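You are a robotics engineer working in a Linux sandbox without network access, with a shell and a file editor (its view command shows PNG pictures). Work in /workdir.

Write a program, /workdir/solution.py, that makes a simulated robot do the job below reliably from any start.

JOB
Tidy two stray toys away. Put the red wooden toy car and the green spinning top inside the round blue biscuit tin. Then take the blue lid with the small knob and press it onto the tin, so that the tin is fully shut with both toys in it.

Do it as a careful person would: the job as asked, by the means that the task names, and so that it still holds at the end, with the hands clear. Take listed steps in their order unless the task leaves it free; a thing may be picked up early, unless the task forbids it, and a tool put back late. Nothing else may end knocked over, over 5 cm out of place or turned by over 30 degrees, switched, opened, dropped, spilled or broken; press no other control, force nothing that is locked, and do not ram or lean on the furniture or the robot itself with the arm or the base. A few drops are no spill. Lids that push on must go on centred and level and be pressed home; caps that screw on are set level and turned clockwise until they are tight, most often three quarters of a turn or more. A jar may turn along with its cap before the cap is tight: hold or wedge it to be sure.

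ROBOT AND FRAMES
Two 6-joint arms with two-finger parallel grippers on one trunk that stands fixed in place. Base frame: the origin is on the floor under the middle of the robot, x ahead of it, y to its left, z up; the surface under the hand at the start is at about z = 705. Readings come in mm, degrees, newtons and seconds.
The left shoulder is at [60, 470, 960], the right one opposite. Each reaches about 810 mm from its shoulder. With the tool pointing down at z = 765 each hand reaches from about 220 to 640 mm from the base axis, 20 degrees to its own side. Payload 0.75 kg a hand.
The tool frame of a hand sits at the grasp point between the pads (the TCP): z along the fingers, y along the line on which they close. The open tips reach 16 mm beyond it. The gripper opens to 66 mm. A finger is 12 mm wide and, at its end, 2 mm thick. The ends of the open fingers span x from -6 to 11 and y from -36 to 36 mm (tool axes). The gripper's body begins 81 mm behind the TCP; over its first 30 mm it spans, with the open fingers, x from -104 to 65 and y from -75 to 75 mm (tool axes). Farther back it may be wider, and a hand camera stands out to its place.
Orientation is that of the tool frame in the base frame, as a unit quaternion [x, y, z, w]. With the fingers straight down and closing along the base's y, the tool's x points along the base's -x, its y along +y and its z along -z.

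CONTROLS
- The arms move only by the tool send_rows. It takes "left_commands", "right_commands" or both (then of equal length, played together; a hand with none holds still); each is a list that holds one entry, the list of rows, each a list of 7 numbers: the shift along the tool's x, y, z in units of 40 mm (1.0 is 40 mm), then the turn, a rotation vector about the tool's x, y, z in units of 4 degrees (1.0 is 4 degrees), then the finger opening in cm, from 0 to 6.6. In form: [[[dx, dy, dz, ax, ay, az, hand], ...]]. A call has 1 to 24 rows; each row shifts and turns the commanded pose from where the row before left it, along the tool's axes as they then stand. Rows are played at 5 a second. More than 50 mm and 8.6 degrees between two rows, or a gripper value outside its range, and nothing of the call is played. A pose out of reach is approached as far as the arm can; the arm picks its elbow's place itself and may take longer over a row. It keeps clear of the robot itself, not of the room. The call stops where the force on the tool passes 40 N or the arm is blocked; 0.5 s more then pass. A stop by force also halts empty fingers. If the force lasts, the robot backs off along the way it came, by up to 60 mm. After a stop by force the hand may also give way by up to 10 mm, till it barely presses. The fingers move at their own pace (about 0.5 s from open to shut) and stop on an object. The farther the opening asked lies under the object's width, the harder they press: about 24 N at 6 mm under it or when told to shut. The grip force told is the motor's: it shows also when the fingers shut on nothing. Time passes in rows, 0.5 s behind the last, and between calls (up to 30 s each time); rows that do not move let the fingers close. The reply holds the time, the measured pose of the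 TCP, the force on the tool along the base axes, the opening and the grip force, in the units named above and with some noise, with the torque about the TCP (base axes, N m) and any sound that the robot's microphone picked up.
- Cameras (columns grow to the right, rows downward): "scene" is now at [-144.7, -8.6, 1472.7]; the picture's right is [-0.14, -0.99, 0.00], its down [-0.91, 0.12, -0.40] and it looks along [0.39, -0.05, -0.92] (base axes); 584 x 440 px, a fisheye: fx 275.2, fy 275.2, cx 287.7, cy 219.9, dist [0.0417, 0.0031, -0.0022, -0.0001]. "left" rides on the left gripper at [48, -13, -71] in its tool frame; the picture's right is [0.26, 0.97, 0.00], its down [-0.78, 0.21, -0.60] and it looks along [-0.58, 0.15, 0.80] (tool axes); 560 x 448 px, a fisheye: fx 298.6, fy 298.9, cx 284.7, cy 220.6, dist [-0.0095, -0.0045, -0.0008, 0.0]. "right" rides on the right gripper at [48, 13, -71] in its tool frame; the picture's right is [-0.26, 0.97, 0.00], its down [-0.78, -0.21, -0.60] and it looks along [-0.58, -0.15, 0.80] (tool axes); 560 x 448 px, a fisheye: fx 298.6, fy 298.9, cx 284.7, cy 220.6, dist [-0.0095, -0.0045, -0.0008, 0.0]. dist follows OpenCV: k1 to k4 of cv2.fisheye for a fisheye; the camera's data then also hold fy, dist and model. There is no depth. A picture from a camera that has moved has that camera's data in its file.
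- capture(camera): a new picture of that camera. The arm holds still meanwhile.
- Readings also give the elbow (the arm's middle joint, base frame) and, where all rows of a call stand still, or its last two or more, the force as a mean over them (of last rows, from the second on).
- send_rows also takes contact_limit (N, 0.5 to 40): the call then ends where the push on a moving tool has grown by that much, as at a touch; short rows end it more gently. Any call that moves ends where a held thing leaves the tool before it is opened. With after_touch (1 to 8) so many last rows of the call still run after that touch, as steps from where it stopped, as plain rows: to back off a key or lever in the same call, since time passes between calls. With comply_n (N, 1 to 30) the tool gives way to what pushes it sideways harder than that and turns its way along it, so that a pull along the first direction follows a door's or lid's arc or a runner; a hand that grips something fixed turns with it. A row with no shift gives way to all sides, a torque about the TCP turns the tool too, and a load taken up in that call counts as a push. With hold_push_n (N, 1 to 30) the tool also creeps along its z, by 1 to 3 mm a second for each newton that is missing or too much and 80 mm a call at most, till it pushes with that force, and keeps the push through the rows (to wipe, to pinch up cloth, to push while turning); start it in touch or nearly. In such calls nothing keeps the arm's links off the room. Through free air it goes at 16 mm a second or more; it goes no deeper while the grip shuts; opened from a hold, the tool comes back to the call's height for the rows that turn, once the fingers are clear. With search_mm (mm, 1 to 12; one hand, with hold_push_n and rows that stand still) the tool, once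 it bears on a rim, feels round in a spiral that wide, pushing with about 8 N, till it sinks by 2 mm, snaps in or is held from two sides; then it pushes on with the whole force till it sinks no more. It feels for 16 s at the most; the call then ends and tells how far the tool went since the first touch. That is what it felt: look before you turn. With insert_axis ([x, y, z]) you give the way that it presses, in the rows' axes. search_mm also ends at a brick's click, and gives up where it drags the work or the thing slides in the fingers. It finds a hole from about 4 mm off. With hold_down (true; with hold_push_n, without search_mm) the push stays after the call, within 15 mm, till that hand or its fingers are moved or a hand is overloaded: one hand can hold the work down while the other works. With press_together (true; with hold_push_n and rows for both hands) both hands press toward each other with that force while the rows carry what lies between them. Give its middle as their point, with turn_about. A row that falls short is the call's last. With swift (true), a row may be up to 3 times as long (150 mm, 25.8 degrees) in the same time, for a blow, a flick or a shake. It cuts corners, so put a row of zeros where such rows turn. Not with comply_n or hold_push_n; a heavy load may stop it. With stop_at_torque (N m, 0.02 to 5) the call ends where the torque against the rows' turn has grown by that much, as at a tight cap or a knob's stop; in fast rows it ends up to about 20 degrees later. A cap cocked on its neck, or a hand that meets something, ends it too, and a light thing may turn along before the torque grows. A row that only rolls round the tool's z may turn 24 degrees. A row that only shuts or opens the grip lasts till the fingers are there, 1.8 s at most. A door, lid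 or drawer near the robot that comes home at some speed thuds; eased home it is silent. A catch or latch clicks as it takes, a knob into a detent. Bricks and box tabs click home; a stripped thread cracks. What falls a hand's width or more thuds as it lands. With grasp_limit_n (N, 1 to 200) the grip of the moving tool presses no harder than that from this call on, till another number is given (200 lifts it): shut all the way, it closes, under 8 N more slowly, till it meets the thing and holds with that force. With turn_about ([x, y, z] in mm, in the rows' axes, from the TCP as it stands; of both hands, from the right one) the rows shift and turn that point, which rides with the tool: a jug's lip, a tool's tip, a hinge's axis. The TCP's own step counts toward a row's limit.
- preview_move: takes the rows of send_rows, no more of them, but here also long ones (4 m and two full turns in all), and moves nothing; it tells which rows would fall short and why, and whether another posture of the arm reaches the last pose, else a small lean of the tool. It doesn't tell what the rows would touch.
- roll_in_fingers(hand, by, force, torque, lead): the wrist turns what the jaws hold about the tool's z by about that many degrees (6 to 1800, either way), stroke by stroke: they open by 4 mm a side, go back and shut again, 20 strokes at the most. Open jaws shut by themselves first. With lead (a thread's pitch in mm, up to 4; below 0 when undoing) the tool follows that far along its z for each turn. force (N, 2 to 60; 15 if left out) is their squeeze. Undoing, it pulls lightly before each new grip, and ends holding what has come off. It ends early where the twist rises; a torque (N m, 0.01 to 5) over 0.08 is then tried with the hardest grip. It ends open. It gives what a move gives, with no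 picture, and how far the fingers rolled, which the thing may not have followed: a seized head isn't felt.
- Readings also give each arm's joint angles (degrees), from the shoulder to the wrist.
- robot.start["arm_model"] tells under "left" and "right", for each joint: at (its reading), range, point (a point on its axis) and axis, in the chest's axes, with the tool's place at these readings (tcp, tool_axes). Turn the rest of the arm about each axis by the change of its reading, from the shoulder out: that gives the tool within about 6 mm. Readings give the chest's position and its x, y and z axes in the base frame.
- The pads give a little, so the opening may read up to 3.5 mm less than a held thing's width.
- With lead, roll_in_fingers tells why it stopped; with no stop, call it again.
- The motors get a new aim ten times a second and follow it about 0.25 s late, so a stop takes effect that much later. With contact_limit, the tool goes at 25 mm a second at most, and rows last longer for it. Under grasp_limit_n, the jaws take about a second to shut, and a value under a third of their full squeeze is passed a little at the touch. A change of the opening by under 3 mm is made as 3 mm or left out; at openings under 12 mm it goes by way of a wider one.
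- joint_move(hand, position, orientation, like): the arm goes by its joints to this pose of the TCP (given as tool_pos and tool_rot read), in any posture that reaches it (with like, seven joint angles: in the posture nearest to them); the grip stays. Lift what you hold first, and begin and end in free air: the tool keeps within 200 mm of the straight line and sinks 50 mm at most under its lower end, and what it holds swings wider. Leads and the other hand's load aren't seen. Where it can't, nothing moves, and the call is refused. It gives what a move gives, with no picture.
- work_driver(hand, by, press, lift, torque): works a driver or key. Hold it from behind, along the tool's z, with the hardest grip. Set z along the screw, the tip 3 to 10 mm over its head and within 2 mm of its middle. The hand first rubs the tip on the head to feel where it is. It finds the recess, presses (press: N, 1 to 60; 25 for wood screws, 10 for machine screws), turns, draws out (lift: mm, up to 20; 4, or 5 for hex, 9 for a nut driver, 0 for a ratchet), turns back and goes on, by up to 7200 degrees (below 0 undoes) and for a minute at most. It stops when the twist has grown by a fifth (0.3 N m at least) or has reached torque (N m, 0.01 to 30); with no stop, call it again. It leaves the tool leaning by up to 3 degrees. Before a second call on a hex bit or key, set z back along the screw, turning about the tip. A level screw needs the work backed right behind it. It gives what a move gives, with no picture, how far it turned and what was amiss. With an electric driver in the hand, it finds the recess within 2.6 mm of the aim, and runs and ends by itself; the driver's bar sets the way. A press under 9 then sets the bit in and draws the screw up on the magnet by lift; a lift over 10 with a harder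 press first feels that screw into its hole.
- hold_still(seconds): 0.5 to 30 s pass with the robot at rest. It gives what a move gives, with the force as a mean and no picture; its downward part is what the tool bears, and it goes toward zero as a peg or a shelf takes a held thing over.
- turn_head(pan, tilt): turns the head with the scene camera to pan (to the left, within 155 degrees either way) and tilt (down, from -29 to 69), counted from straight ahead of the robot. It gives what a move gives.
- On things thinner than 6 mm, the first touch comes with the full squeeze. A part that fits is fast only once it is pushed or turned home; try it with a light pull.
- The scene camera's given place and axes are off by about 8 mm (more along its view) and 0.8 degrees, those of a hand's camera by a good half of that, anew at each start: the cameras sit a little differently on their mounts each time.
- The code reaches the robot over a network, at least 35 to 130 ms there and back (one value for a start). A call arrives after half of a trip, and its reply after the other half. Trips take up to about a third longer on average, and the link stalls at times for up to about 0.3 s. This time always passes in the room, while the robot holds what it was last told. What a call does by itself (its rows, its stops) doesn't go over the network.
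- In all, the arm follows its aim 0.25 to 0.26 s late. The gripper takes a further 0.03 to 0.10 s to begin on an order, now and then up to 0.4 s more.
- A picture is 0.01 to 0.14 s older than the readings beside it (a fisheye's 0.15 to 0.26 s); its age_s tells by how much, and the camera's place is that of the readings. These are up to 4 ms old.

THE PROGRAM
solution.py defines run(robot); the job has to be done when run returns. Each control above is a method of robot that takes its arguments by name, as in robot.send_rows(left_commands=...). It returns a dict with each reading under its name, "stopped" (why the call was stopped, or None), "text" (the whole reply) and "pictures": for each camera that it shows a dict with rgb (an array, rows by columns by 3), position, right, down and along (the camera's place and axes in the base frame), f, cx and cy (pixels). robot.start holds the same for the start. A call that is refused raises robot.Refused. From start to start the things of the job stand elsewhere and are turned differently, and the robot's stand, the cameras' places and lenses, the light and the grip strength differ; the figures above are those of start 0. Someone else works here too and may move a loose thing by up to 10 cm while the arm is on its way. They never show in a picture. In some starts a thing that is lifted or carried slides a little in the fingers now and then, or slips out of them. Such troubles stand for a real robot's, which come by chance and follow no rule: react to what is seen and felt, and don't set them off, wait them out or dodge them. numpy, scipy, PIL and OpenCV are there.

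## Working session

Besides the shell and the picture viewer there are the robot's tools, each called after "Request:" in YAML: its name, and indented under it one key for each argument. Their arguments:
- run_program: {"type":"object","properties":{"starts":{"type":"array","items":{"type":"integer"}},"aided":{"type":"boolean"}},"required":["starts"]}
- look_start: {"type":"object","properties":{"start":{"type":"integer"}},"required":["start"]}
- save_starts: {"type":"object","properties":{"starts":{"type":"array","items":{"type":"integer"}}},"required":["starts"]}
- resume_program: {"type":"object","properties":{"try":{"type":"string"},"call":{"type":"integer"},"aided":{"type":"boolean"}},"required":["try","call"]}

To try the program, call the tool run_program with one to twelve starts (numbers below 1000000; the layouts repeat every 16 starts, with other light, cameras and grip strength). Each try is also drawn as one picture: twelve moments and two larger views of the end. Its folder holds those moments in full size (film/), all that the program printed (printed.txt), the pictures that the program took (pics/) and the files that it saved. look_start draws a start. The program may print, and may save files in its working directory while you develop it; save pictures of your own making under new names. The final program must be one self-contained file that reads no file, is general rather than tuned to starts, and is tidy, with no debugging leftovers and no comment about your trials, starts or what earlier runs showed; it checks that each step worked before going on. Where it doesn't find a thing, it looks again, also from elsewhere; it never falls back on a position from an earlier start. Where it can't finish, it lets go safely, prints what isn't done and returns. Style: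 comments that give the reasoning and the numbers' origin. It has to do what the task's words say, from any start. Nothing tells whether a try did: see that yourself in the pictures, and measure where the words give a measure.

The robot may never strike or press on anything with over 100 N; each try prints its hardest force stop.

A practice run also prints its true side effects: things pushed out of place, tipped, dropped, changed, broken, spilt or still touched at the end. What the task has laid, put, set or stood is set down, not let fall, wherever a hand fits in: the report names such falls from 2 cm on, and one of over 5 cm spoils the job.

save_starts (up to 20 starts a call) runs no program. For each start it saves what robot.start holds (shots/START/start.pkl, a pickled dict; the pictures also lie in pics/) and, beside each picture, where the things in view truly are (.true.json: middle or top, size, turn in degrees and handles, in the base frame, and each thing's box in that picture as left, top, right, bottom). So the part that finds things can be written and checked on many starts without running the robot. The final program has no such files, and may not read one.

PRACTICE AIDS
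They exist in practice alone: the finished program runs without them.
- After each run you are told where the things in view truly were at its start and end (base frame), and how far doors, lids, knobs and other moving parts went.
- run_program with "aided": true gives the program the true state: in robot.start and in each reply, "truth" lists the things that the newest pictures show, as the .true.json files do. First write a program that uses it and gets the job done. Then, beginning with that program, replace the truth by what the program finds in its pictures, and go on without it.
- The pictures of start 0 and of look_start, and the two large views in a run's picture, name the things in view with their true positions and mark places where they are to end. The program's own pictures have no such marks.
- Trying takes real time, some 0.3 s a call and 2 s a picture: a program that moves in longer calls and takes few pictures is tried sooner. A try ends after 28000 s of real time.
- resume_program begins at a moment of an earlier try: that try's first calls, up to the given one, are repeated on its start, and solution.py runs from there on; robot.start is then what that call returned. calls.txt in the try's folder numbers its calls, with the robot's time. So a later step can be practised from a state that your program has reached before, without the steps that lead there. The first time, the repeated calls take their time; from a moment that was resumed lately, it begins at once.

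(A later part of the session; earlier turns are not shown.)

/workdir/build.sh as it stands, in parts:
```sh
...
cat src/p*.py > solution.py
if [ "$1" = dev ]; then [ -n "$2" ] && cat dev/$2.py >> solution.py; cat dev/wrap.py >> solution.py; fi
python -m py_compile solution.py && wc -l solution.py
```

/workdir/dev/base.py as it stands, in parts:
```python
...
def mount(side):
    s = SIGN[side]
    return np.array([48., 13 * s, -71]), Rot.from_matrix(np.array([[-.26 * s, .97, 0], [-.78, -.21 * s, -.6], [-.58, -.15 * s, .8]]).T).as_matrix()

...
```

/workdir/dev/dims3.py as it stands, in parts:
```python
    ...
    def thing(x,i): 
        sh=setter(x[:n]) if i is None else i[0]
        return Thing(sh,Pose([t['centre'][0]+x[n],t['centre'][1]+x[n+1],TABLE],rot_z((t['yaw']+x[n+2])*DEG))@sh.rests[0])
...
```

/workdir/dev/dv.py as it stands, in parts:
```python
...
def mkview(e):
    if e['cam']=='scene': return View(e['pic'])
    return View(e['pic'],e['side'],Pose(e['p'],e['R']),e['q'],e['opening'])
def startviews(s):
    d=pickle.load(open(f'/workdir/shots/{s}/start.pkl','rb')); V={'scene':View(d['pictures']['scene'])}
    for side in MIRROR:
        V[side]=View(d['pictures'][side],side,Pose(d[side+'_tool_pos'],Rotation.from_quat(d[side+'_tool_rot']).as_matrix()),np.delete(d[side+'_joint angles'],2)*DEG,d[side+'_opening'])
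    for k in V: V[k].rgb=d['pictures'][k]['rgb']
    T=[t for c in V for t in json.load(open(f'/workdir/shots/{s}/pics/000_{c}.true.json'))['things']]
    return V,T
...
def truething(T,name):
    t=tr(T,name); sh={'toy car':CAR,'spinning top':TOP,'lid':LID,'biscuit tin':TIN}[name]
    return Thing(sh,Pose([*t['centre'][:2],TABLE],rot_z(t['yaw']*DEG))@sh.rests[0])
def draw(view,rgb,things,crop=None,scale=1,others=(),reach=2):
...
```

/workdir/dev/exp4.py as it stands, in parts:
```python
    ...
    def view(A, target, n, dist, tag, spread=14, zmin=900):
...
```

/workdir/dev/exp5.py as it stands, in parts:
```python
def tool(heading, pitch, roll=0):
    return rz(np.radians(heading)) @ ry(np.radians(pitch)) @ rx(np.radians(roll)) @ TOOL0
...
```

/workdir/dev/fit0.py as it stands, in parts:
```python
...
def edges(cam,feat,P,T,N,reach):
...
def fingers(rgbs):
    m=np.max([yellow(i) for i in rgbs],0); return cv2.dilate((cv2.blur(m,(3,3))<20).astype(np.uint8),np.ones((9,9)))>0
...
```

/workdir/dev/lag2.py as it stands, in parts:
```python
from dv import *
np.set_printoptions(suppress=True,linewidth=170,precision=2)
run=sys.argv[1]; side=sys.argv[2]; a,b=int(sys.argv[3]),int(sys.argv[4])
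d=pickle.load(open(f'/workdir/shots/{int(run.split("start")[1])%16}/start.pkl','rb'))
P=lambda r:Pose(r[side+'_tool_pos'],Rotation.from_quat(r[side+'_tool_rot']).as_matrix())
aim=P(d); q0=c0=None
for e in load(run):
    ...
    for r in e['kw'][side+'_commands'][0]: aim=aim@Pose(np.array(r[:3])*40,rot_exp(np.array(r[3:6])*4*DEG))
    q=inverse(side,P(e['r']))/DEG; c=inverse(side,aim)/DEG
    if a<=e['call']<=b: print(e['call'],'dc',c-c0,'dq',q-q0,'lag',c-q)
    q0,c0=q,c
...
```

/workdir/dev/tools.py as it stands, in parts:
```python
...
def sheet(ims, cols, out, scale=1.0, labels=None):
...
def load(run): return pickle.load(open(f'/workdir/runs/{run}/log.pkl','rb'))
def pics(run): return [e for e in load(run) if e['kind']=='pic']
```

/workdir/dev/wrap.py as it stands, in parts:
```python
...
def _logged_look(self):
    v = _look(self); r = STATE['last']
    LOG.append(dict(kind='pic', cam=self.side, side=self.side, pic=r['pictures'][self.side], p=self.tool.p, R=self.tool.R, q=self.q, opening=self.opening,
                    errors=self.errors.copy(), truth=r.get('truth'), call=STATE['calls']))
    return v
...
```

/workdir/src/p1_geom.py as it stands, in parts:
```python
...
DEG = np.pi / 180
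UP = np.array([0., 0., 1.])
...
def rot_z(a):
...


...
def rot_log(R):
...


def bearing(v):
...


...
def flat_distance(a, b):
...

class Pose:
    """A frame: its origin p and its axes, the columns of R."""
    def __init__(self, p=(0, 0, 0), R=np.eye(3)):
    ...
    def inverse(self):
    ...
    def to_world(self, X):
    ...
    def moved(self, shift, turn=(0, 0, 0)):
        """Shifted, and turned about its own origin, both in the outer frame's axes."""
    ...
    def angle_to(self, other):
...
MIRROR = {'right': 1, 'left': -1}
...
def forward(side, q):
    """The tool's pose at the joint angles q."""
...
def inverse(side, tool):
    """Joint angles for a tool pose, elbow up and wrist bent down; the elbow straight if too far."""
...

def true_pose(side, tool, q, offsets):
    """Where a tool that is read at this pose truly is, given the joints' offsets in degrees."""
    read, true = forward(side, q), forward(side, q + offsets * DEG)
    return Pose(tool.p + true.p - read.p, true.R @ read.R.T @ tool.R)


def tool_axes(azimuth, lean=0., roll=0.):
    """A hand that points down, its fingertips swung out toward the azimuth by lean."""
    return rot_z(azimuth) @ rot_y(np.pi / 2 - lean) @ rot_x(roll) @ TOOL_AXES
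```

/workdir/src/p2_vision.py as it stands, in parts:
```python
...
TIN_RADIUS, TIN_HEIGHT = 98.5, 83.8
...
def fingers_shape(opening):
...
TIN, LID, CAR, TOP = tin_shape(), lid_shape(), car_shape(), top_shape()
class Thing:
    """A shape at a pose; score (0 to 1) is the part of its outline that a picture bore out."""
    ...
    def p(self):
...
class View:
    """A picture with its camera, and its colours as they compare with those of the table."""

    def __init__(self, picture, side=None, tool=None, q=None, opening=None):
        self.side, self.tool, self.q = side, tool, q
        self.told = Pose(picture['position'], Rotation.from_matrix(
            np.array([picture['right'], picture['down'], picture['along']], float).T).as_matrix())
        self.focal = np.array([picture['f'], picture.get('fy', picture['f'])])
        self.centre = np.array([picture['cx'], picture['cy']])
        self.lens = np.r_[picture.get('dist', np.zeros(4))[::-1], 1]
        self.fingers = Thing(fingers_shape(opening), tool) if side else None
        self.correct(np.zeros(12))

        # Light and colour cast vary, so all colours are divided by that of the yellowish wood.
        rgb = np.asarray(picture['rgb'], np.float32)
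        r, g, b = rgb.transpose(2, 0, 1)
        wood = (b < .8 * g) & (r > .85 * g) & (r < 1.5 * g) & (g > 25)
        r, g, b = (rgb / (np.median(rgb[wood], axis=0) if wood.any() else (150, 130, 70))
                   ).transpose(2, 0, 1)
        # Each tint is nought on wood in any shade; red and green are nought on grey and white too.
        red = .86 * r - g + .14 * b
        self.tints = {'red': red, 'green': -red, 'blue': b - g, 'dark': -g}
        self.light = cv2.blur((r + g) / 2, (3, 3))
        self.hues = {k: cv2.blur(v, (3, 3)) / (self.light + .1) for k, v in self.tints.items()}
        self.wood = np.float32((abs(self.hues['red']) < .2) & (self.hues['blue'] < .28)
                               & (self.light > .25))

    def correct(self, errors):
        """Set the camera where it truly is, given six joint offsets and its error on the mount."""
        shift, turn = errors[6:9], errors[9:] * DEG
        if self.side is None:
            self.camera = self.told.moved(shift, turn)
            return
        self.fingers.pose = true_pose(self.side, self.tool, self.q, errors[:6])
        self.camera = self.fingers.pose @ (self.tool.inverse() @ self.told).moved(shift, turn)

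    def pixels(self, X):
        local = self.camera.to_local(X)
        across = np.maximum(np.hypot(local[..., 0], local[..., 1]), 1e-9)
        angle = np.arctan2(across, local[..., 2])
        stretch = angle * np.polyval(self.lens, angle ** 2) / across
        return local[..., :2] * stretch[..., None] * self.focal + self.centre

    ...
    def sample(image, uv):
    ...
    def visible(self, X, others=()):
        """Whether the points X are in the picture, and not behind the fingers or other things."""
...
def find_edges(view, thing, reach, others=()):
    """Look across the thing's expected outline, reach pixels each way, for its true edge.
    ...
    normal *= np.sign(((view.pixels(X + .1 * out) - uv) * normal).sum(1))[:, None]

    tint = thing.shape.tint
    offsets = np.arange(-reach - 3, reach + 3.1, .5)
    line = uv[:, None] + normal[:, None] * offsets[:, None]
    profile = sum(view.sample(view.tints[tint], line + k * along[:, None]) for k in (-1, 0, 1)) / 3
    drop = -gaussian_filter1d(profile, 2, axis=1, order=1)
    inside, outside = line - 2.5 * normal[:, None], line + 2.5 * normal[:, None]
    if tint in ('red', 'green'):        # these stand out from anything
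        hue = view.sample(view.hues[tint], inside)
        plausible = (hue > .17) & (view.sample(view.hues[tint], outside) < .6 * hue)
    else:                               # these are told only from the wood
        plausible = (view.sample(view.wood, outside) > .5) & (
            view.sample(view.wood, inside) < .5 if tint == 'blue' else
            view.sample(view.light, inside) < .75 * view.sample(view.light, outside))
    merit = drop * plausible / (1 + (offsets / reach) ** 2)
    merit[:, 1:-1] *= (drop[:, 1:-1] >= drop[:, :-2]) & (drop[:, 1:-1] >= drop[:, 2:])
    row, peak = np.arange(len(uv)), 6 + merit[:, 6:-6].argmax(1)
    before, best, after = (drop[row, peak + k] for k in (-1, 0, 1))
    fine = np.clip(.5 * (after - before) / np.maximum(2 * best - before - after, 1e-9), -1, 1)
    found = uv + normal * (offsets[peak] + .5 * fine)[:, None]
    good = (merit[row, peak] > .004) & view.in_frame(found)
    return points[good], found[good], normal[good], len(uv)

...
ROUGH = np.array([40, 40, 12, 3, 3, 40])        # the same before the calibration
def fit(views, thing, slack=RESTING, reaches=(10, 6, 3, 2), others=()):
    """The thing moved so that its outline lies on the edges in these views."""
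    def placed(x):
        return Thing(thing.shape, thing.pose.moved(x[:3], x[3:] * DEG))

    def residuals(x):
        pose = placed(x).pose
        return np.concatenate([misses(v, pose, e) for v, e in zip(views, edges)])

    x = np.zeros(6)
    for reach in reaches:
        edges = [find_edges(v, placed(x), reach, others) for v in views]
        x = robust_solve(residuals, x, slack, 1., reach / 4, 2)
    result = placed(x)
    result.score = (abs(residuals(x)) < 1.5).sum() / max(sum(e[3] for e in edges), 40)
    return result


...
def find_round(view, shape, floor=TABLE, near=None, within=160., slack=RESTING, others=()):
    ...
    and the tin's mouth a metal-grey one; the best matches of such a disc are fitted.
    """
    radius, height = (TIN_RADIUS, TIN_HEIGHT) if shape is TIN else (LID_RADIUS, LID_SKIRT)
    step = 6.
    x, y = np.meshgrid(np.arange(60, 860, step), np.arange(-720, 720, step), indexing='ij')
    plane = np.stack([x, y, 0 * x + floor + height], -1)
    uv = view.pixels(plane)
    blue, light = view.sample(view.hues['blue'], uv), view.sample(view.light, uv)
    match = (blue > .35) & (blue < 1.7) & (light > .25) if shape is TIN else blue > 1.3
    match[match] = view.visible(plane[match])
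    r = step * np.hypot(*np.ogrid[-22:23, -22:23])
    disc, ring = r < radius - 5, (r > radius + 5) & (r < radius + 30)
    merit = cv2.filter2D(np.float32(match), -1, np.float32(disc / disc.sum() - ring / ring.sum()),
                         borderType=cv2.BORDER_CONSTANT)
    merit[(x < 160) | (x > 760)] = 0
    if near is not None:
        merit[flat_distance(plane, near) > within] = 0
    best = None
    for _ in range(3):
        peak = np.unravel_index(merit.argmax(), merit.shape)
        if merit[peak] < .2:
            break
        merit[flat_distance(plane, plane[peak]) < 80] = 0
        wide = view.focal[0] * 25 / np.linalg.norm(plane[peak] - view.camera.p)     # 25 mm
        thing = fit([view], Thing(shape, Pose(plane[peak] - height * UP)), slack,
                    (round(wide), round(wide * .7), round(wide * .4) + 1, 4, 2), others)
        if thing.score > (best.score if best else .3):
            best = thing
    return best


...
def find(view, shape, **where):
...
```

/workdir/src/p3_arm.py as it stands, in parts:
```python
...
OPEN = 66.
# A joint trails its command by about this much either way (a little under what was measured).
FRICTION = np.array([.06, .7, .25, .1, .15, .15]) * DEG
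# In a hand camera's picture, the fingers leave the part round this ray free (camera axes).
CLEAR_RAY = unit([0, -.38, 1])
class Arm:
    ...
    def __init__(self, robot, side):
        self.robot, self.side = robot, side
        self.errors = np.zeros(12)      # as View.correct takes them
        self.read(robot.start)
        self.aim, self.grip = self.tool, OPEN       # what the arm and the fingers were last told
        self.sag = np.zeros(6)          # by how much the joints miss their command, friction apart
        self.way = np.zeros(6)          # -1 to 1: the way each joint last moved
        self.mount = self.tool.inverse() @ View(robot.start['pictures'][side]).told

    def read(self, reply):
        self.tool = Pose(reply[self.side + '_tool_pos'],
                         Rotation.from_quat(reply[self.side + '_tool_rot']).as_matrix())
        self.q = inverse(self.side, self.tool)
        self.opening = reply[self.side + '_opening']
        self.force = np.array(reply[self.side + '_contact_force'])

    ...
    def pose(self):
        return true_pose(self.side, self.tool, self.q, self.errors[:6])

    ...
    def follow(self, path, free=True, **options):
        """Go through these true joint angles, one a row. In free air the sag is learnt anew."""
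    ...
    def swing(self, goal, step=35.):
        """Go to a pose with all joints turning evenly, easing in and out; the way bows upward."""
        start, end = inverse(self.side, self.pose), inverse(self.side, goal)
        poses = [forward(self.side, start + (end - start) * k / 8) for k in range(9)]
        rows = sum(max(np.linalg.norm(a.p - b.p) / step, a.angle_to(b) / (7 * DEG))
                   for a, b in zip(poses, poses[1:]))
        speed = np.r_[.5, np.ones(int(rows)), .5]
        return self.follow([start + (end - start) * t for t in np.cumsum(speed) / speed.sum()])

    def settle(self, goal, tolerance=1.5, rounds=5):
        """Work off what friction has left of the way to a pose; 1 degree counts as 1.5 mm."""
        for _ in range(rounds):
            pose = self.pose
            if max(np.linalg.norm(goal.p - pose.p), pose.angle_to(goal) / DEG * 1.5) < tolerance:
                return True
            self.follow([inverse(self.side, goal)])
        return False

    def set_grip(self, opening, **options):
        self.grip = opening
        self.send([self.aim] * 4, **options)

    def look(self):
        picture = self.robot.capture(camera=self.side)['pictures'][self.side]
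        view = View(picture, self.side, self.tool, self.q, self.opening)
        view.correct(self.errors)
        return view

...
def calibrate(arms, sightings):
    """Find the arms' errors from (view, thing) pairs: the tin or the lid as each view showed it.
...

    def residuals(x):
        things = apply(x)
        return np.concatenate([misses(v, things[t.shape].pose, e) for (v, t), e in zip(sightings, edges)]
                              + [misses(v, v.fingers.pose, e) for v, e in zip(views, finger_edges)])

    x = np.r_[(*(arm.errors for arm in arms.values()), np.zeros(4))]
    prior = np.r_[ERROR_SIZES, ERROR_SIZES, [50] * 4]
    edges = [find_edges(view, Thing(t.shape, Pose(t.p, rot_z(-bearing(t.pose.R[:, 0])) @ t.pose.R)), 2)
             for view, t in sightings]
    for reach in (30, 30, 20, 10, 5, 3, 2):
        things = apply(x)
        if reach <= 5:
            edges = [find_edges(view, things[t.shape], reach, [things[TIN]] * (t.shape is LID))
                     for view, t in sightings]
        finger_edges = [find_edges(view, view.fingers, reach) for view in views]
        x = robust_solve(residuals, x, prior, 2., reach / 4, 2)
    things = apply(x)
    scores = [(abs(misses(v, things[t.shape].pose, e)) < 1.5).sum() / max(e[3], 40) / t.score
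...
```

```bash
cd /workdir/dev && sed -i "s|q=inverse(side,P(e\['r'\]))/DEG;|qi=inverse(side,P(e['r']))/DEG; q=np.delete(e['r'][side+'_joint angles'],2);|; s|'lag',c-q)|'lag',c-q,'ik-q',qi-q)|" lag2.py && python lag2.py 007_start9 right 35 43;  python - <<'E'
from dv import *
for e in pics('007_start9')[1:7]:
    v=View(e['pic'],e['side'],Pose(e['p'],e['R']),e['q'],e['opening']); m=v.tool.inverse()@v.told
    r=[c for c in load('007_start9') if c['kind']=='call' and c['call']==e['call']-1][0]['r']
    f=forward('right',np.delete(r['right_joint angles'],2)*DEG); m2=f.inverse()@v.told
    print(m.p.round(2),(rot_log(m.R)/DEG).round(2),'|',m2.p.round(2),(rot_log(m2.R)/DEG).round(2))
print({k:v for k,v in e['pic'].items() if k!='rgb'})
E
```

```text
35 dc [ -4.81  32.46 -46.5    1.29  39.65 -80.43] dq [ -4.9  31.4 -45.7   1.2  39.6 -80. ] lag [ 0.21  0.51 -0.42 -0.76  0.17  0.42] ik-q [ 0.01 -0.05  0.11 -0.04 -0.04 -0.03]
36 dc [ 0.04 -1.67 -0.29  0.04 -0.21 -0.36] dq [ 0.   0.  -0.2 -0.3  0.  -0.2] lag [ 0.25 -1.16 -0.51 -0.42 -0.04  0.25] ik-q [-0.01 -0.1   0.13  0.09 -0.02 -0.05]
37 dc [ 0.1  -0.23 -0.11  0.21 -0.21 -0.15] dq [ 0.   0.  -0.2  0.2  0.  -0.2] lag [ 0.35 -1.39 -0.42 -0.41 -0.25  0.31] ik-q [ 0.06 -0.12  0.16 -0.   -0.02  0.11]
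38 dc [-0.06 -0.2   0.37  0.1  -0.07 -0.1 ] dq [ 0.1 -0.3  0.   0.1  0.  -0.1] lag [ 0.2  -1.29 -0.05 -0.41 -0.32  0.3 ] ik-q [-0.05 -0.13  0.22 -0.06 -0.14  0.03]
39 dc [-0.05  1.51 -0.02  0.06  0.2   0.31] dq [ 0.   0.   0.   0.1 -0.1  0.2] lag [ 0.15  0.21 -0.07 -0.45 -0.01  0.41] ik-q [-0.1  -0.03  0.05  0.11  0.02 -0.05]
40 dc [ 0.07  0.01  0.37 -0.41 -0.07 -0.19] dq [-0.1  0.   0.  -0.1  0.  -0.4] lag [ 0.32  0.22  0.3  -0.76 -0.08  0.62] ik-q [ 0.04  0.   -0.    0.05  0.1   0.03]
41 dc [-0.02 -0.42  0.22 -0.05 -0.19  0.49] dq [ 0.1  0.   0.  -0.1  0.   0.5] lag [ 0.19 -0.2   0.52 -0.71 -0.27  0.61] ik-q [-0.03 -0.01  0.03 -0.01  0.12  0.08]
42 dc [-0.09 -0.27  0.18  0.31 -0.12 -0.58] dq [ 0.   0.   0.   0.1  0.  -0.4] lag [ 0.11 -0.47  0.71 -0.51 -0.38  0.44] ik-q [-0.03 -0.05  0.13  0.05  0.01  0.02]
43 dc [-0.04  0.33  0.08 -0.16 -0.    0.49] dq [ 0.   0.   0.5 -0.1 -0.2  0.4] lag [ 0.07 -0.14  0.29 -0.56 -0.19  0.52] ik-q [-0.09 -0.07  0.18  0.05 -0.11  0.01]
[0.001, 1.0, 0.009, 0.004] [307.4, -469.5, 981.6]
[ 48.43  13.23 -71.42] [-25.76 -33.39 100.84] | [ 48.77  13.32 -71.21] [-25.82 -33.42 100.8 ]
[ 48.3  12.9 -71.4] [-25.8  -33.43 100.83] | [ 48.16  12.62 -71.71] [-25.82 -33.45 100.92]
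[ 48.32  12.37 -71.6 ] [-25.73 -33.25 100.93] | [ 48.87  11.82 -71.38] [-25.68 -33.33 100.83]
[ 48.53  12.96 -71.52] [-25.73 -33.37 100.8 ] | [ 48.76  12.73 -71.59] [-25.82 -33.51 100.84]
[ 48.02  12.88 -71.22] [-25.68 -33.4  100.79] | [ 48.66  13.34 -70.78] [-25.7  -33.46 100.89]
[ 48.07  13.18 -71.28] [-25.67 -33.5  100.84] | [ 48.15  13.33 -71.35] [-25.66 -33.47 100.84]
{'position': array([ 337.8, -158.4,  978.8]), 'right': array([-0.9597, -0.1486, -0.2385]), 'down': array([-0.2795,  0.594 ,  0.7544]), 'along': array([ 0.0296,  0.7906, -0.6116]), 'f': 298.6, 'cx': 284.7, 'cy': 220.6, 'fy': 298.9, 'dist': array([-0.0095, -0.0045, -0.0008,  0.    ]), 'model': 'fisheye', 'age_s': 0.22}
```

```bash
cd /workdir && python - <<'E'
s=open('src/p1_geom.py').read()
a=s.index('def true_pose'); b=s.index('def tool_axes')
s=s[:a]+'''def joint_angles(side, reply):
    """The joints' readings, which are rounded to 0.1 degree, made finer by that of the TCP."""
    q = np.delete(reply[side + '_joint angles'], 2) * DEG
    p = forward(side, q).p
    J = np.array([(forward(side, q + d).p - p) / 1e-4 for d in 1e-4 * np.eye(6)]).T
    return q + J.T @ np.linalg.solve(J @ J.T + 150 ** 2 * np.eye(3), reply[side + '_tool_pos'] - p)


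'''+s[b:]
open('src/p1_geom.py','w').write(s)
s=open('src/p2_vision.py').read()
s=s.replace('''    def __init__(self, picture, side=None, tool=None, q=None, opening=None):
        self.side, self.tool, self.q = side, tool, q
''','''    def __init__(self, picture, side=None, q=None, opening=None):
        self.side, self.q = side, q
''')
s=s.replace('''        self.fingers = Thing(fingers_shape(opening), tool) if side else None
''','''        self.fingers = Thing(fingers_shape(opening), Pose()) if side else None
        self.mount = forward(side, q).inverse() @ self.told if side else self.told
''')
a=s.index("        shift, turn = errors[6:9]"); b=s.index("    def pixels(self")
s=s[:a]+'''        self.camera = self.mount.moved(errors[6:9], errors[9:] * DEG)
        if self.side:
            self.fingers.pose = forward(self.side, self.q + errors[:6] * DEG)
            self.camera = self.fingers.pose @ self.camera

'''+s[b:]
open('src/p2_vision.py','w').write(s)
s=open('src/p3_arm.py').read()
s=s.replace('[.06, .7, .25, .1, .15, .15]','[.07, .75, .35, .03, .12, .03]')
s=s.replace('''        self.aim, self.grip = self.tool, OPEN       # what the arm and the fingers were last told
''','''        self.aim, self.grip = forward(side, self.q), OPEN       # what it was last told
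''')
s=s.replace("self.tool.inverse() @ View(robot.start['pictures'][side]).told","View(robot.start['pictures'][side], side, self.q, OPEN).mount")
a=s.index("        self.tool = Pose(reply"); b=s.index("        self.opening = reply")
s=s[:a]+"        self.q = joint_angles(self.side, reply)\n"+s[b:]
s=s.replace("true_pose(self.side, self.tool, self.q, self.errors[:6])","forward(self.side, self.q + self.errors[:6] * DEG)")
s=s.replace("View(picture, self.side, self.tool, self.q, self.opening)","View(picture, self.side, self.q, self.opening)")
s=s.replace("start, end = inverse(self.side, self.pose), inverse(self.side, goal)","start, end = self.q + self.errors[:6] * DEG, inverse(self.side, goal)")
a=s.index("    def settle("); b=s.index("    def set_grip")
s=s[:a]+'''    def settle(self, goal, tolerance=1.5, rounds=4):
        """Work off what friction has left of the way to a pose; 1 degree counts as 1.5 mm."""
        wanted = inverse(self.side, goal)
        for _ in range(rounds):
            pose, q = self.pose, self.q + self.errors[:6] * DEG
            if max(np.linalg.norm(goal.p - pose.p), pose.angle_to(goal) / DEG * 1.5) < tolerance:
                break
            # A joint that is nearly there is left alone: it would only jump past its place.
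            self.follow([np.where(abs(wanted - q) * LEVER > tolerance / 3, wanted, q)])

'''+s[b:]
s=s.replace('''# In a hand camera's''','''LEVER = np.array([550, 550, 350, 200, 200, 100])        # about how far from each joint the tips are
# In a hand camera's''')
open('src/p3_arm.py','w').write(s)
s=open('dev/wrap.py').read(); s=s.replace("p=self.tool.p, R=self.tool.R, ",""); open('dev/wrap.py','w').write(s)
s=open('dev/dv.py').read()
s=s.replace("return View(e['pic'],e['side'],Pose(e['p'],e['R']),e['q'],e['opening'])","v=View(e['pic'],e['side'],e['q'],e['opening']); v.correct(e.get('errors',np.zeros(12))); v.rgb=e['pic']['rgb']; return v")
s=s.replace("side,Pose(d[side+'_tool_pos'],Rotation.from_quat(d[side+'_tool_rot']).as_matrix()),np.delete(d[side+'_joint angles'],2)*DEG,","side,joint_angles(side,d),")
s+='''
np.set_printoptions(suppress=True,linewidth=170,precision=1)
'''
open('dev/dv.py','w').write(s)
E
cd dev && cat > t_cal.py <<'E'
from dv import *
import time, types
for run in sys.argv[1:]:
    P=[e for e in pics(run) if e['side']]; T=[t for e in pics(run) for t in e['truth']]
    V=[mkview(e) for e in P]; S=[]; t0=time.time()
    tt={TIN:truething(T,'biscuit tin'),LID:truething(T,'lid')}
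    for v in V:
        line=v.side[0]+' '; oth=[]
        for sh in (TIN,LID):
            f=find(v,sh,slack=ROUGH,others=oth)
            if f: S.append((v,f)); line+=f'{flat_distance(f.p,tt[sh].p):.0f}:{f.score:.2f} '; oth=[f]
            else: line+='-- '
        print(line,end='| ')
    print(round(time.time()-t0,1)); t0=time.time()
    arms={s:types.SimpleNamespace(errors=np.zeros(12)) for s in MIRROR}
    tin,lid,sc=calibrate(arms,[(v,f) for v,f in S if flat_distance(f.p,tt[f.shape].p)<60])
    print(tin.p-tt[TIN].p,lid.p-tt[LID].p,round(sc,2),round(time.time()-t0,1))
    for s in arms: print(s,arms[s].errors)
    for v in V: v.correct(arms[v.side].errors)
    pickle.dump({s:arms[s].errors for s in arms},open(f'cal_{run}.pkl','wb'))
    sheet([draw(v,v.rgb,[tin,lid,v.fingers]) for v in V],5,'a.png',.6)
E
python t_cal.py 007_start12 007_start9
```

```text
r 12:0.59 19:0.95 | r 8:0.43 14:0.96 | r -- 15:0.38 | r -- 244:0.60 | r 11:0.76 6:1.00 | r 3:0.90 -- | r 8:1.00 -- | l 13:0.87 13:0.83 | l 2:0.76 -- | l -- -- | l 5:0.42 4:0.95 | l 8:0.86 -- | l -- 9:0.87 | l 4:0.68 -- | l -- -- | 3.2
[-0.4 -1.9  0. ] [-1.5 -2.3  0. ] 0.94 1.6
right [-0.7 -0.3  0.5  1.8  0.   1.   4.9  1.5  4.5  0.2 -0.1 -0.7]
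left [-0.9 -0.3  0.5  3.  -0.3 -1.1 -0.5  1.9 -2.9 -0.   0.3  0.6]
r -- 2:1.00 | r -- 6:0.63 | r -- -- | r 7:0.95 258:0.97 | r -- 264:0.44 | r 4:0.94 -- | r -- -- | l 16:0.89 23:0.91 | l -- -- | l 13:0.88 5:0.96 | l 18:0.31 -- | l 261:0.34 15:0.77 | l 13:0.77 -- | l -- -- | 3.0
[-0.5  0.6  0. ] [2.  0.9 0. ] 0.91 1.2
right [ 0.6 -0.1  0.5 -1.2 -0.8  1.2 -1.6 -3.5  6.7 -0.4  0.3  0. ]
left [-1.2 -0.2  0.2  2.   1.  -1.7  6.2 -0.4 -5.1 -0.2 -0.1  0.3]
```

View /workdir/view/a.png

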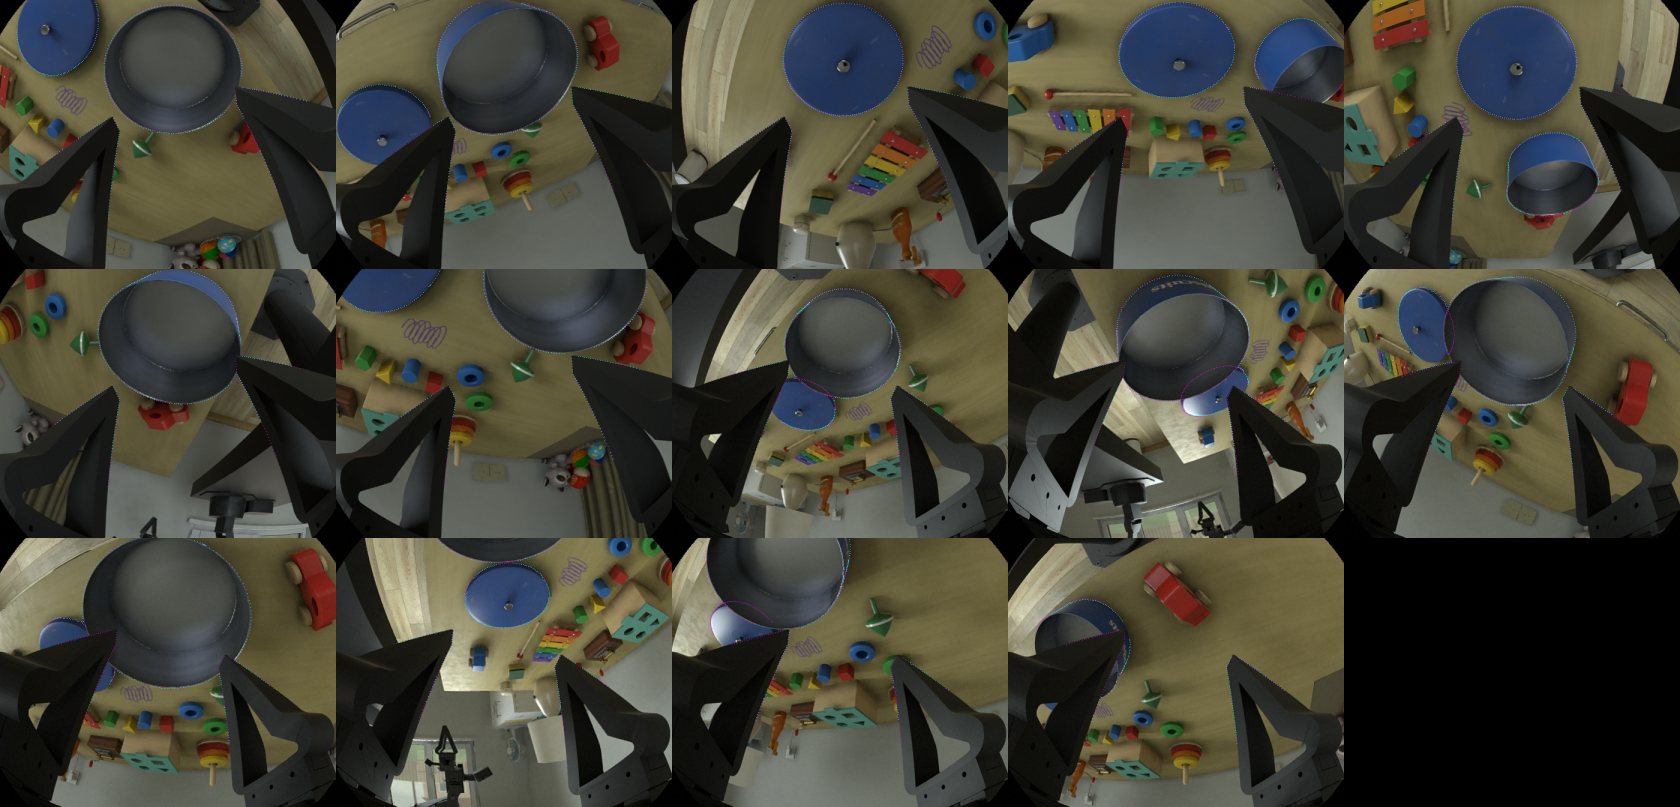

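```bash
cd /workdir/dev && cat >> dv.py <<'E'
def calviews(runs=('007_start9','007_start12','003_start2','003_start8','005_start10')):
    """(name, view, errors, truth list) for calibrated runs"""
    Z=pickle.load(open('/workdir/dev/Z.pkl','rb'))
    for run in runs:
        P=pics(run); T=[t for e in P for t in e['truth']]
        for k,e in enumerate(P):
            if not e['side'] or e['cam']=='scene': continue
            z=Z[run,e['side']] if (run,e['side']) in Z else pickle.load(open(f'/workdir/dev/cal_{run}.pkl','rb'))[e['side']]
            v=mkview(e); v.correct(z); yield f'{run[9:]}{e["side"][0]}{k}',v,z,T
E
cat > t_col.py <<'E'
from dv import *
np.set_printoptions(precision=2)
rng=np.random.default_rng(0); a=rng.uniform(0,7,400); r=np.sqrt(rng.uniform(0,1,400)); D=np.c_[r*np.cos(a),r*np.sin(a),0*r]
def stats(v,T):
    tin,lid=truething(T,'biscuit tin'),truething(T,'lid'); out=[]
    for X,oth in ((tin.p+D*80+TIN_HEIGHT*UP,[]),(lid.p+D*80+14*UP,[tin]),(tin.p+[130,0,0]+D*[25,100,0],[tin,lid])):
        m=v.visible(X,oth)
        if m.sum()<100: out.append([np.nan]*5); continue
        uv=v.pixels(X[m]); out.append([*np.percentile(v.sample(v.hues['blue'],uv),[10,50,90]),*np.percentile(v.sample(v.light,uv),[10,90])])
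    return out
R={}
for n,v,z,T in calviews(): R.setdefault(''.join(c for c in n[:3] if c in 'rl') ,[]).append(stats(v,T))
for s in range(16):
    V,T=startviews(s)
    for c,v in V.items(): R.setdefault('start '+c,[]).append(stats(v,T))
for k,x in R.items():
    x=np.array(x)
    for j,n in enumerate(['tin','lid','wood']): print(k,n,'min',np.nanmin(x[:,j],0),'med',np.nanmedian(x[:,j],0),'max',np.nanmax(x[:,j],0))
E
python t_col.py 2>/dev/null
```

```text
r tin min [0.32 0.37 0.47 0.31 0.64] med [0.39 0.46 0.58 0.46 0.87] max [0.47 0.6  0.73 0.72 1.23]
r lid min [0.7  1.   1.33 0.42 0.49] med [1.32 1.41 1.49 0.5  0.57] max [1.46 1.61 1.7  0.58 1.13]
r wood min [-0.16 -0.05 -0.02  0.45  0.97] med [-0.04 -0.01  0.09  0.76  1.08] max [0.   0.12 0.48 1.07 1.21]
l tin min [0.29 0.37 0.45 0.22 0.38] med [0.43 0.49 0.61 0.44 1.01] max [0.49 0.57 0.78 0.61 1.5 ]
l lid min [0.49 0.49 0.5  0.47 0.58] med [1.27 1.4  1.48 0.58 0.67] max [1.46 1.57 1.65 2.23 2.35]
l wood min [-0.18 -0.04  0.    0.35  0.93] med [-0.03  0.02  0.13  0.91  1.18] max [0.31 0.36 0.51 1.5  1.94]
start scene tin min [0.36 0.4  0.5  0.37 0.67] med [0.4  0.46 0.62 0.47 0.83] max [0.49 0.56 0.77 0.54 1.13]
start scene lid min [1.   1.26 1.34 0.45 0.49] med [1.31 1.4  1.49 0.5  0.56] max [1.5  1.66 1.77 0.55 0.6 ]
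start scene wood min [nan nan nan nan nan] med [nan nan nan nan nan] max [nan nan nan nan nan]
start right tin min [0.36 0.39 0.53 0.43 0.75] med [0.38 0.46 0.64 0.49 0.9 ] max [0.44 0.67 0.77 0.67 1.1 ]
start right lid min [-0.01  1.28  1.38  0.44  0.52] med [1.33 1.42 1.53 0.48 0.55] max [1.4  1.52 1.61 0.53 1.  ]
start right wood min [-0.08 -0.02 -0.01  0.41  1.02] med [-0.03 -0.    0.02  0.85  1.12] max [0.   0.55 0.56 1.05 1.17]
start left tin min [0.31 0.42 0.5  0.27 0.62] med [0.44 0.49 0.64 0.45 1.04] max [0.5  0.6  0.84 0.67 1.25]
start left lid min [0.1  1.26 1.38 0.42 0.57] med [1.27 1.45 1.55 0.5  0.62] max [1.42 1.57 1.65 0.56 1.07]
start left wood min [-0.02  0.01  0.03  0.81  1.14] med [-0.02  0.02  0.05  0.94  1.16] max [0.01 0.02 0.46 1.01 1.29]
```

```bash
cd /workdir && python - <<'E'
s=open('src/p2_vision.py').read()
a=s.index("    if tint in ('red', 'green'):        # these"); b=s.index("    merit = drop * plausible")
s=s[:a]+'''    if tint == 'dark':                  # the fingers are told only from the wood
        plausible = (view.sample(view.wood, outside) > .5) & (
            view.sample(view.light, inside) < .75 * view.sample(view.light, outside))
    else:
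        hue = view.sample(view.hues[tint], inside)
        plausible = (hue > .17) & (view.sample(view.hues[tint], outside) < .65 * hue)
'''+s[b:]
s=s.replace('''    match = (blue > .35) & (blue < 1.7) & (light > .25) if shape is TIN else blue > 1.3
    match[match] = view.visible(plane[match])
''','''    # The blue hue is 0.3 to 0.8 on bare metal and 1.0 to 1.7 on the paint.
    match = (blue > .25) & (blue < .9) & (light > .15) if shape is TIN else blue > .9
    match[match] = view.visible(plane[match], others)
''')
s=s.replace('''        if thing.score > (best.score if best else .3):
            best = thing
''','''        face = thing.pose.to_world(shape.edges[::5, :3] * (.6, .6, 0) + height * UP)
        hue = view.sample(view.hues['blue'], view.pixels(face[view.visible(face, others)]))
        painted = (hue > .9).sum() > len(hue) / 2
        if painted == (shape is LID) and thing.score > (best.score if best else .45):
            best = thing
''')
open('src/p2_vision.py','w').write(s)
E
cd dev && cat > t_round.py <<'E'
from dv import *
def allviews():
    for n,v,z,T in calviews(): v.correct(0*z); yield n,v,T
    for s in range(16):
        V,T=startviews(s)
        for c,v in V.items(): yield f's{s}{c[0]}',v,T
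bad=[];ims=[];sc={0:[],1:[]}
for n,v,T in allviews():
    tin=truething(T,'biscuit tin')
    for k,name in enumerate(['biscuit tin','lid']):
        t=truething(T,name); f=find(v,t.shape,slack=ROUGH)
        vis=v.visible(t.pose.to_world(t.shape.edges[::7,:3]),[tin]*k).mean()
        d=flat_distance(f.p,t.p) if f else -1
        if f and d<45: sc[k].append(f.score)
        elif f or vis>.7: bad.append(f'{n}:{name[-3:]} vis{vis:.1f} '+(f'FALSE d{d:.0f} s{f.score:.2f}' if f else 'miss')); ims.append(draw(v,v.rgb,[f or t]))
print(bad); print([(len(x),np.percentile(x,[0,10,50]).round(2).tolist()) for x in sc.values()])
if ims: sheet(ims[:12],4,'a.png',.55,bad)
E
python t_round.py
```

```text
['9r1:tin vis1.0 miss', '9r3:lid vis1.0 miss', '9r5:tin vis0.9 miss', '9r5:lid vis1.0 miss', '9l9:lid vis0.5 FALSE d61 s0.58', '9l11:tin vis0.7 miss', '12r2:tin vis1.0 miss', '12r3:lid vis1.0 miss', '12l9:tin vis0.9 miss', '12l10:tin vis0.9 miss', '2r2:lid vis0.8 miss', '2l18:tin vis0.9 miss', '2l19:tin vis1.0 miss', '2l22:tin vis1.0 miss', '2l23:tin vis1.0 miss', '2l24:tin vis1.0 miss', '2l25:tin vis0.9 miss', '2l26:tin vis1.0 miss', '2l27:tin vis0.9 miss', '2l29:lid vis0.7 miss', '2l31:tin vis1.0 miss', '2l32:tin vis0.8 miss', '8r6:lid vis0.8 miss', '8r8:tin vis0.9 miss', '8l18:tin vis1.0 miss', '8l20:tin vis1.0 miss', '8l23:tin vis1.0 miss', '8l24:tin vis1.0 miss', '8l25:tin vis1.0 miss', '8l26:tin vis1.0 miss', '8l27:tin vis1.0 miss', '8l28:tin vis0.9 miss', '8l29:tin vis0.9 miss', '8l30:tin vis0.9 miss', '8l31:tin vis1.0 miss', '10r2:lid vis0.9 miss', '10r3:tin vis0.7 miss', '10r3:lid vis0.8 miss', '10r4:lid vis0.8 miss', '10r6:lid vis0.8 miss', '10r8:lid vis0.8 miss', '10r9:lid vis0.7 miss', '10l15:tin vis1.0 miss', '10l15:lid vis0.6 FALSE d79 s0.56', '10l18:tin vis1.0 miss', '10l19:tin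 vis1.0 miss', '10l20:tin vis0.8 miss', '10l21:tin vis0.8 miss', '10l22:tin vis0.9 miss', '10l22:lid vis0.9 miss', '10l23:tin vis0.9 miss', '10l24:tin vis1.0 miss', '10l32:tin vis1.0 FALSE d77 s0.52', '10l34:lid vis0.0 FALSE d219 s0.60', '10l46:lid vis0.0 FALSE d184 s0.75', '10l52:lid vis0.1 FALSE d163 s0.65', 's5l:tin vis0.8 miss', 's6l:tin vis0.8 miss', 's7l:tin vis0.8 miss', 's8l:tin vis0.8 miss', 's10r:lid vis0.9 miss', 's10l:lid vis0.3 FALSE d69 s0.57', 's12r:lid vis1.0 miss']
[(103, [0.49, 0.67, 0.95]), (106, [0.49, 0.59, 0.93])]
```

```bash
cd /workdir/dev && cat > t_dbg.py <<'E'
from dv import *
import dv
_fit=dv.fit
def fit2(views,thing,slack,reaches,others):
    r=_fit(views,thing,slack,reaches,others); print('   start',thing.p-t.p,reaches,'->',r.p-t.p,round(r.score,2),rot_log(r.pose.R)/DEG); got.append(r); return r
dv.fit=fit2; ims=[]
for n,v,z,T in calviews():
    for nn,name in (('9r1','biscuit tin'),('9r3','lid'),('2l19','biscuit tin'),('8l23','biscuit tin'),('12r2','biscuit tin'),('10l18','biscuit tin')):
        if n==nn:
            v.correct(0*z); t=truething(T,name); print(n); got=[]; f=find(v,t.shape,slack=ROUGH); ims.append(draw(v,v.rgb,got[:1]))
sheet(ims,3,'a.png',.8)
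E
python t_dbg.py
```

```text
9r1
   start [ 3. -1.  0.] (29, 20, 13, 4, 2) -> [-0.1  8.2  0.3] 0.16 [-0.  -0.1  1.7]
   start [381. 641.   0.] (9, 6, 4, 4, 2) -> [365.6 645.5  -1.8] 0.08 [ 0.5  0.7 16.8]
   start [-75. -19.   0.] (30, 21, 13, 4, 2) -> [-78.2 -13.9   0.1] 0.0 [-0.  -0.  -9.6]
9r3
   start [ 0. -2.  0.] (24, 17, 11, 4, 2) -> [0.4 0.5 1. ] 0.11 [ 0.1  0.7 11.6]
   start [-18.  76.   0.] (25, 18, 11, 4, 2) -> [-0.1  1.1  2.7] 0.44 [ -0.2   0.6 -10. ]
12r2
   start [6. 0. 0.] (30, 21, 13, 4, 2) -> [9.1 3.1 1.7] 0.01 [-0.3 -0.4 25.8]
   start [ 84. -18.   0.] (25, 18, 11, 4, 2) -> [13.6  4.6  1.3] 0.22 [-3.1 -0.   2.3]
   start [ 432. -108.    0.] (12, 9, 6, 4, 2) -> [ 406.8 -141.5   -4.1] 0.15 [-1.1  0.4 -7.2]
2l19
   start [-13.   0.   0.] (26, 18, 11, 4, 2) -> [ -1.2  -1.9 -10.7] 0.44 [ 0.5 -0.2  0.3]
   start [-187.  270.    0.] (22, 15, 10, 4, 2) -> [-175.8  253.4   -0.5] 0.01 [  0.   0. -10.]
   start [-199.  -78.    0.] (27, 19, 12, 4, 2) -> [-187.5  -65.6    0.3] 0.06 [-0.2  0.1  0.6]
8l23
   start [ 3. -1.  0.] (28, 20, 12, 4, 2) -> [ 3.4 -2.9  0.7] 0.02 [ 0.   0.  -8.7]
   start [-141.  371.    0.] (15, 11, 7, 4, 2) -> [-183.6  416.1   10.2] 0.04 [ 0.3 -0.4  3.9]
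   start [-147.  557.    0.] (12, 8, 6, 4, 2) -> [-141.8  553.6   -0.7] 0.02 [ 0.1  0.  -0.6]
10l18
   start [-42.   6.   0.] (23, 16, 10, 4, 2) -> [-25.7  -4.3   0.7] 0.0 [ -0.1   0.1 -25.1]
   start [426. 210.   0.] (11, 8, 6, 4, 2) -> [429.3 212.4   0.7] 0.06 [ 0.2  0.  -2.8]
   start [426.  -6.   0.] (11, 8, 5, 4, 2) -> [426.3   3.4  -0. ] 0.04 [-0.5  0.  -1.1]
```

View /workdir/view/a.png

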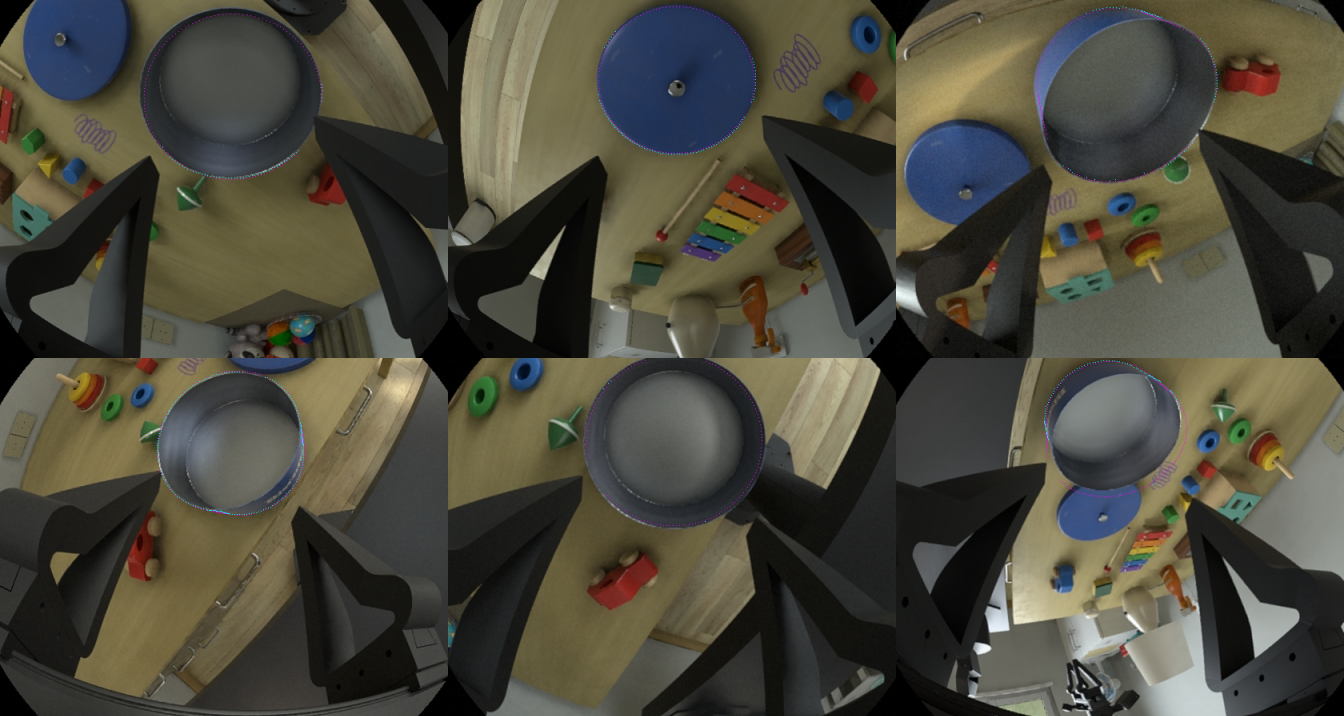

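```bash
cd /workdir && python - <<'E'
s=open('src/p2_vision.py').read()
s=s.replace('''    x = np.zeros(6)
    for reach in reaches:''','''    x = np.zeros(6)
    if thing.shape in (TIN, LID):       # a round thing's turn about its axis doesn't show
        slack = np.r_[slack[:5], .01]
    for reach in reaches:''')
open('src/p2_vision.py','w').write(s)
s=open('src/p3_arm.py').read()
s=s.replace('''    edges = [find_edges(view, Thing(t.shape, Pose(t.p, rot_z(-bearing(t.pose.R[:, 0])) @ t.pose.R)), 2)
             for view, t in sightings]
''','''    edges = [find_edges(view, t, 2) for view, t in sightings]
''')
open('src/p3_arm.py','w').write(s)
E
cd dev; python t_round.py
```

```text
['9l8:lid vis0.5 FALSE d53 s0.84', '9l10:lid vis0.6 FALSE d50 s0.68', '12l10:tin vis0.9 miss', '12l11:lid vis0.5 FALSE d66 s0.67', '2l29:lid vis0.7 miss', '8l20:lid vis0.3 FALSE d71 s0.90', '10l15:lid vis0.6 FALSE d96 s0.80', '10l32:tin vis1.0 FALSE d77 s0.63', '10l34:tin vis0.3 FALSE d75 s0.87', '10l46:lid vis0.0 FALSE d186 s1.00', '10l47:lid vis0.2 FALSE d189 s0.62', '10l48:lid vis0.1 FALSE d182 s0.58', '10l51:lid vis0.4 FALSE d195 s0.48', '10l52:tin vis0.6 FALSE d262 s0.55', '10l53:tin vis0.6 FALSE d262 s0.51', '10l54:tin vis0.6 FALSE d280 s0.59', '10l55:tin vis0.6 FALSE d262 s0.52', '10l56:tin vis0.6 FALSE d262 s0.51', 's0r:tin vis0.1 FALSE d527 s0.55', 's6r:tin vis0.4 FALSE d482 s0.46', 's8l:lid vis0.2 FALSE d45 s0.54', 's10l:lid vis0.3 FALSE d65 s0.57']
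[(156, [0.56, 0.77, 0.95]), (135, [0.52, 0.75, 0.99])]
```

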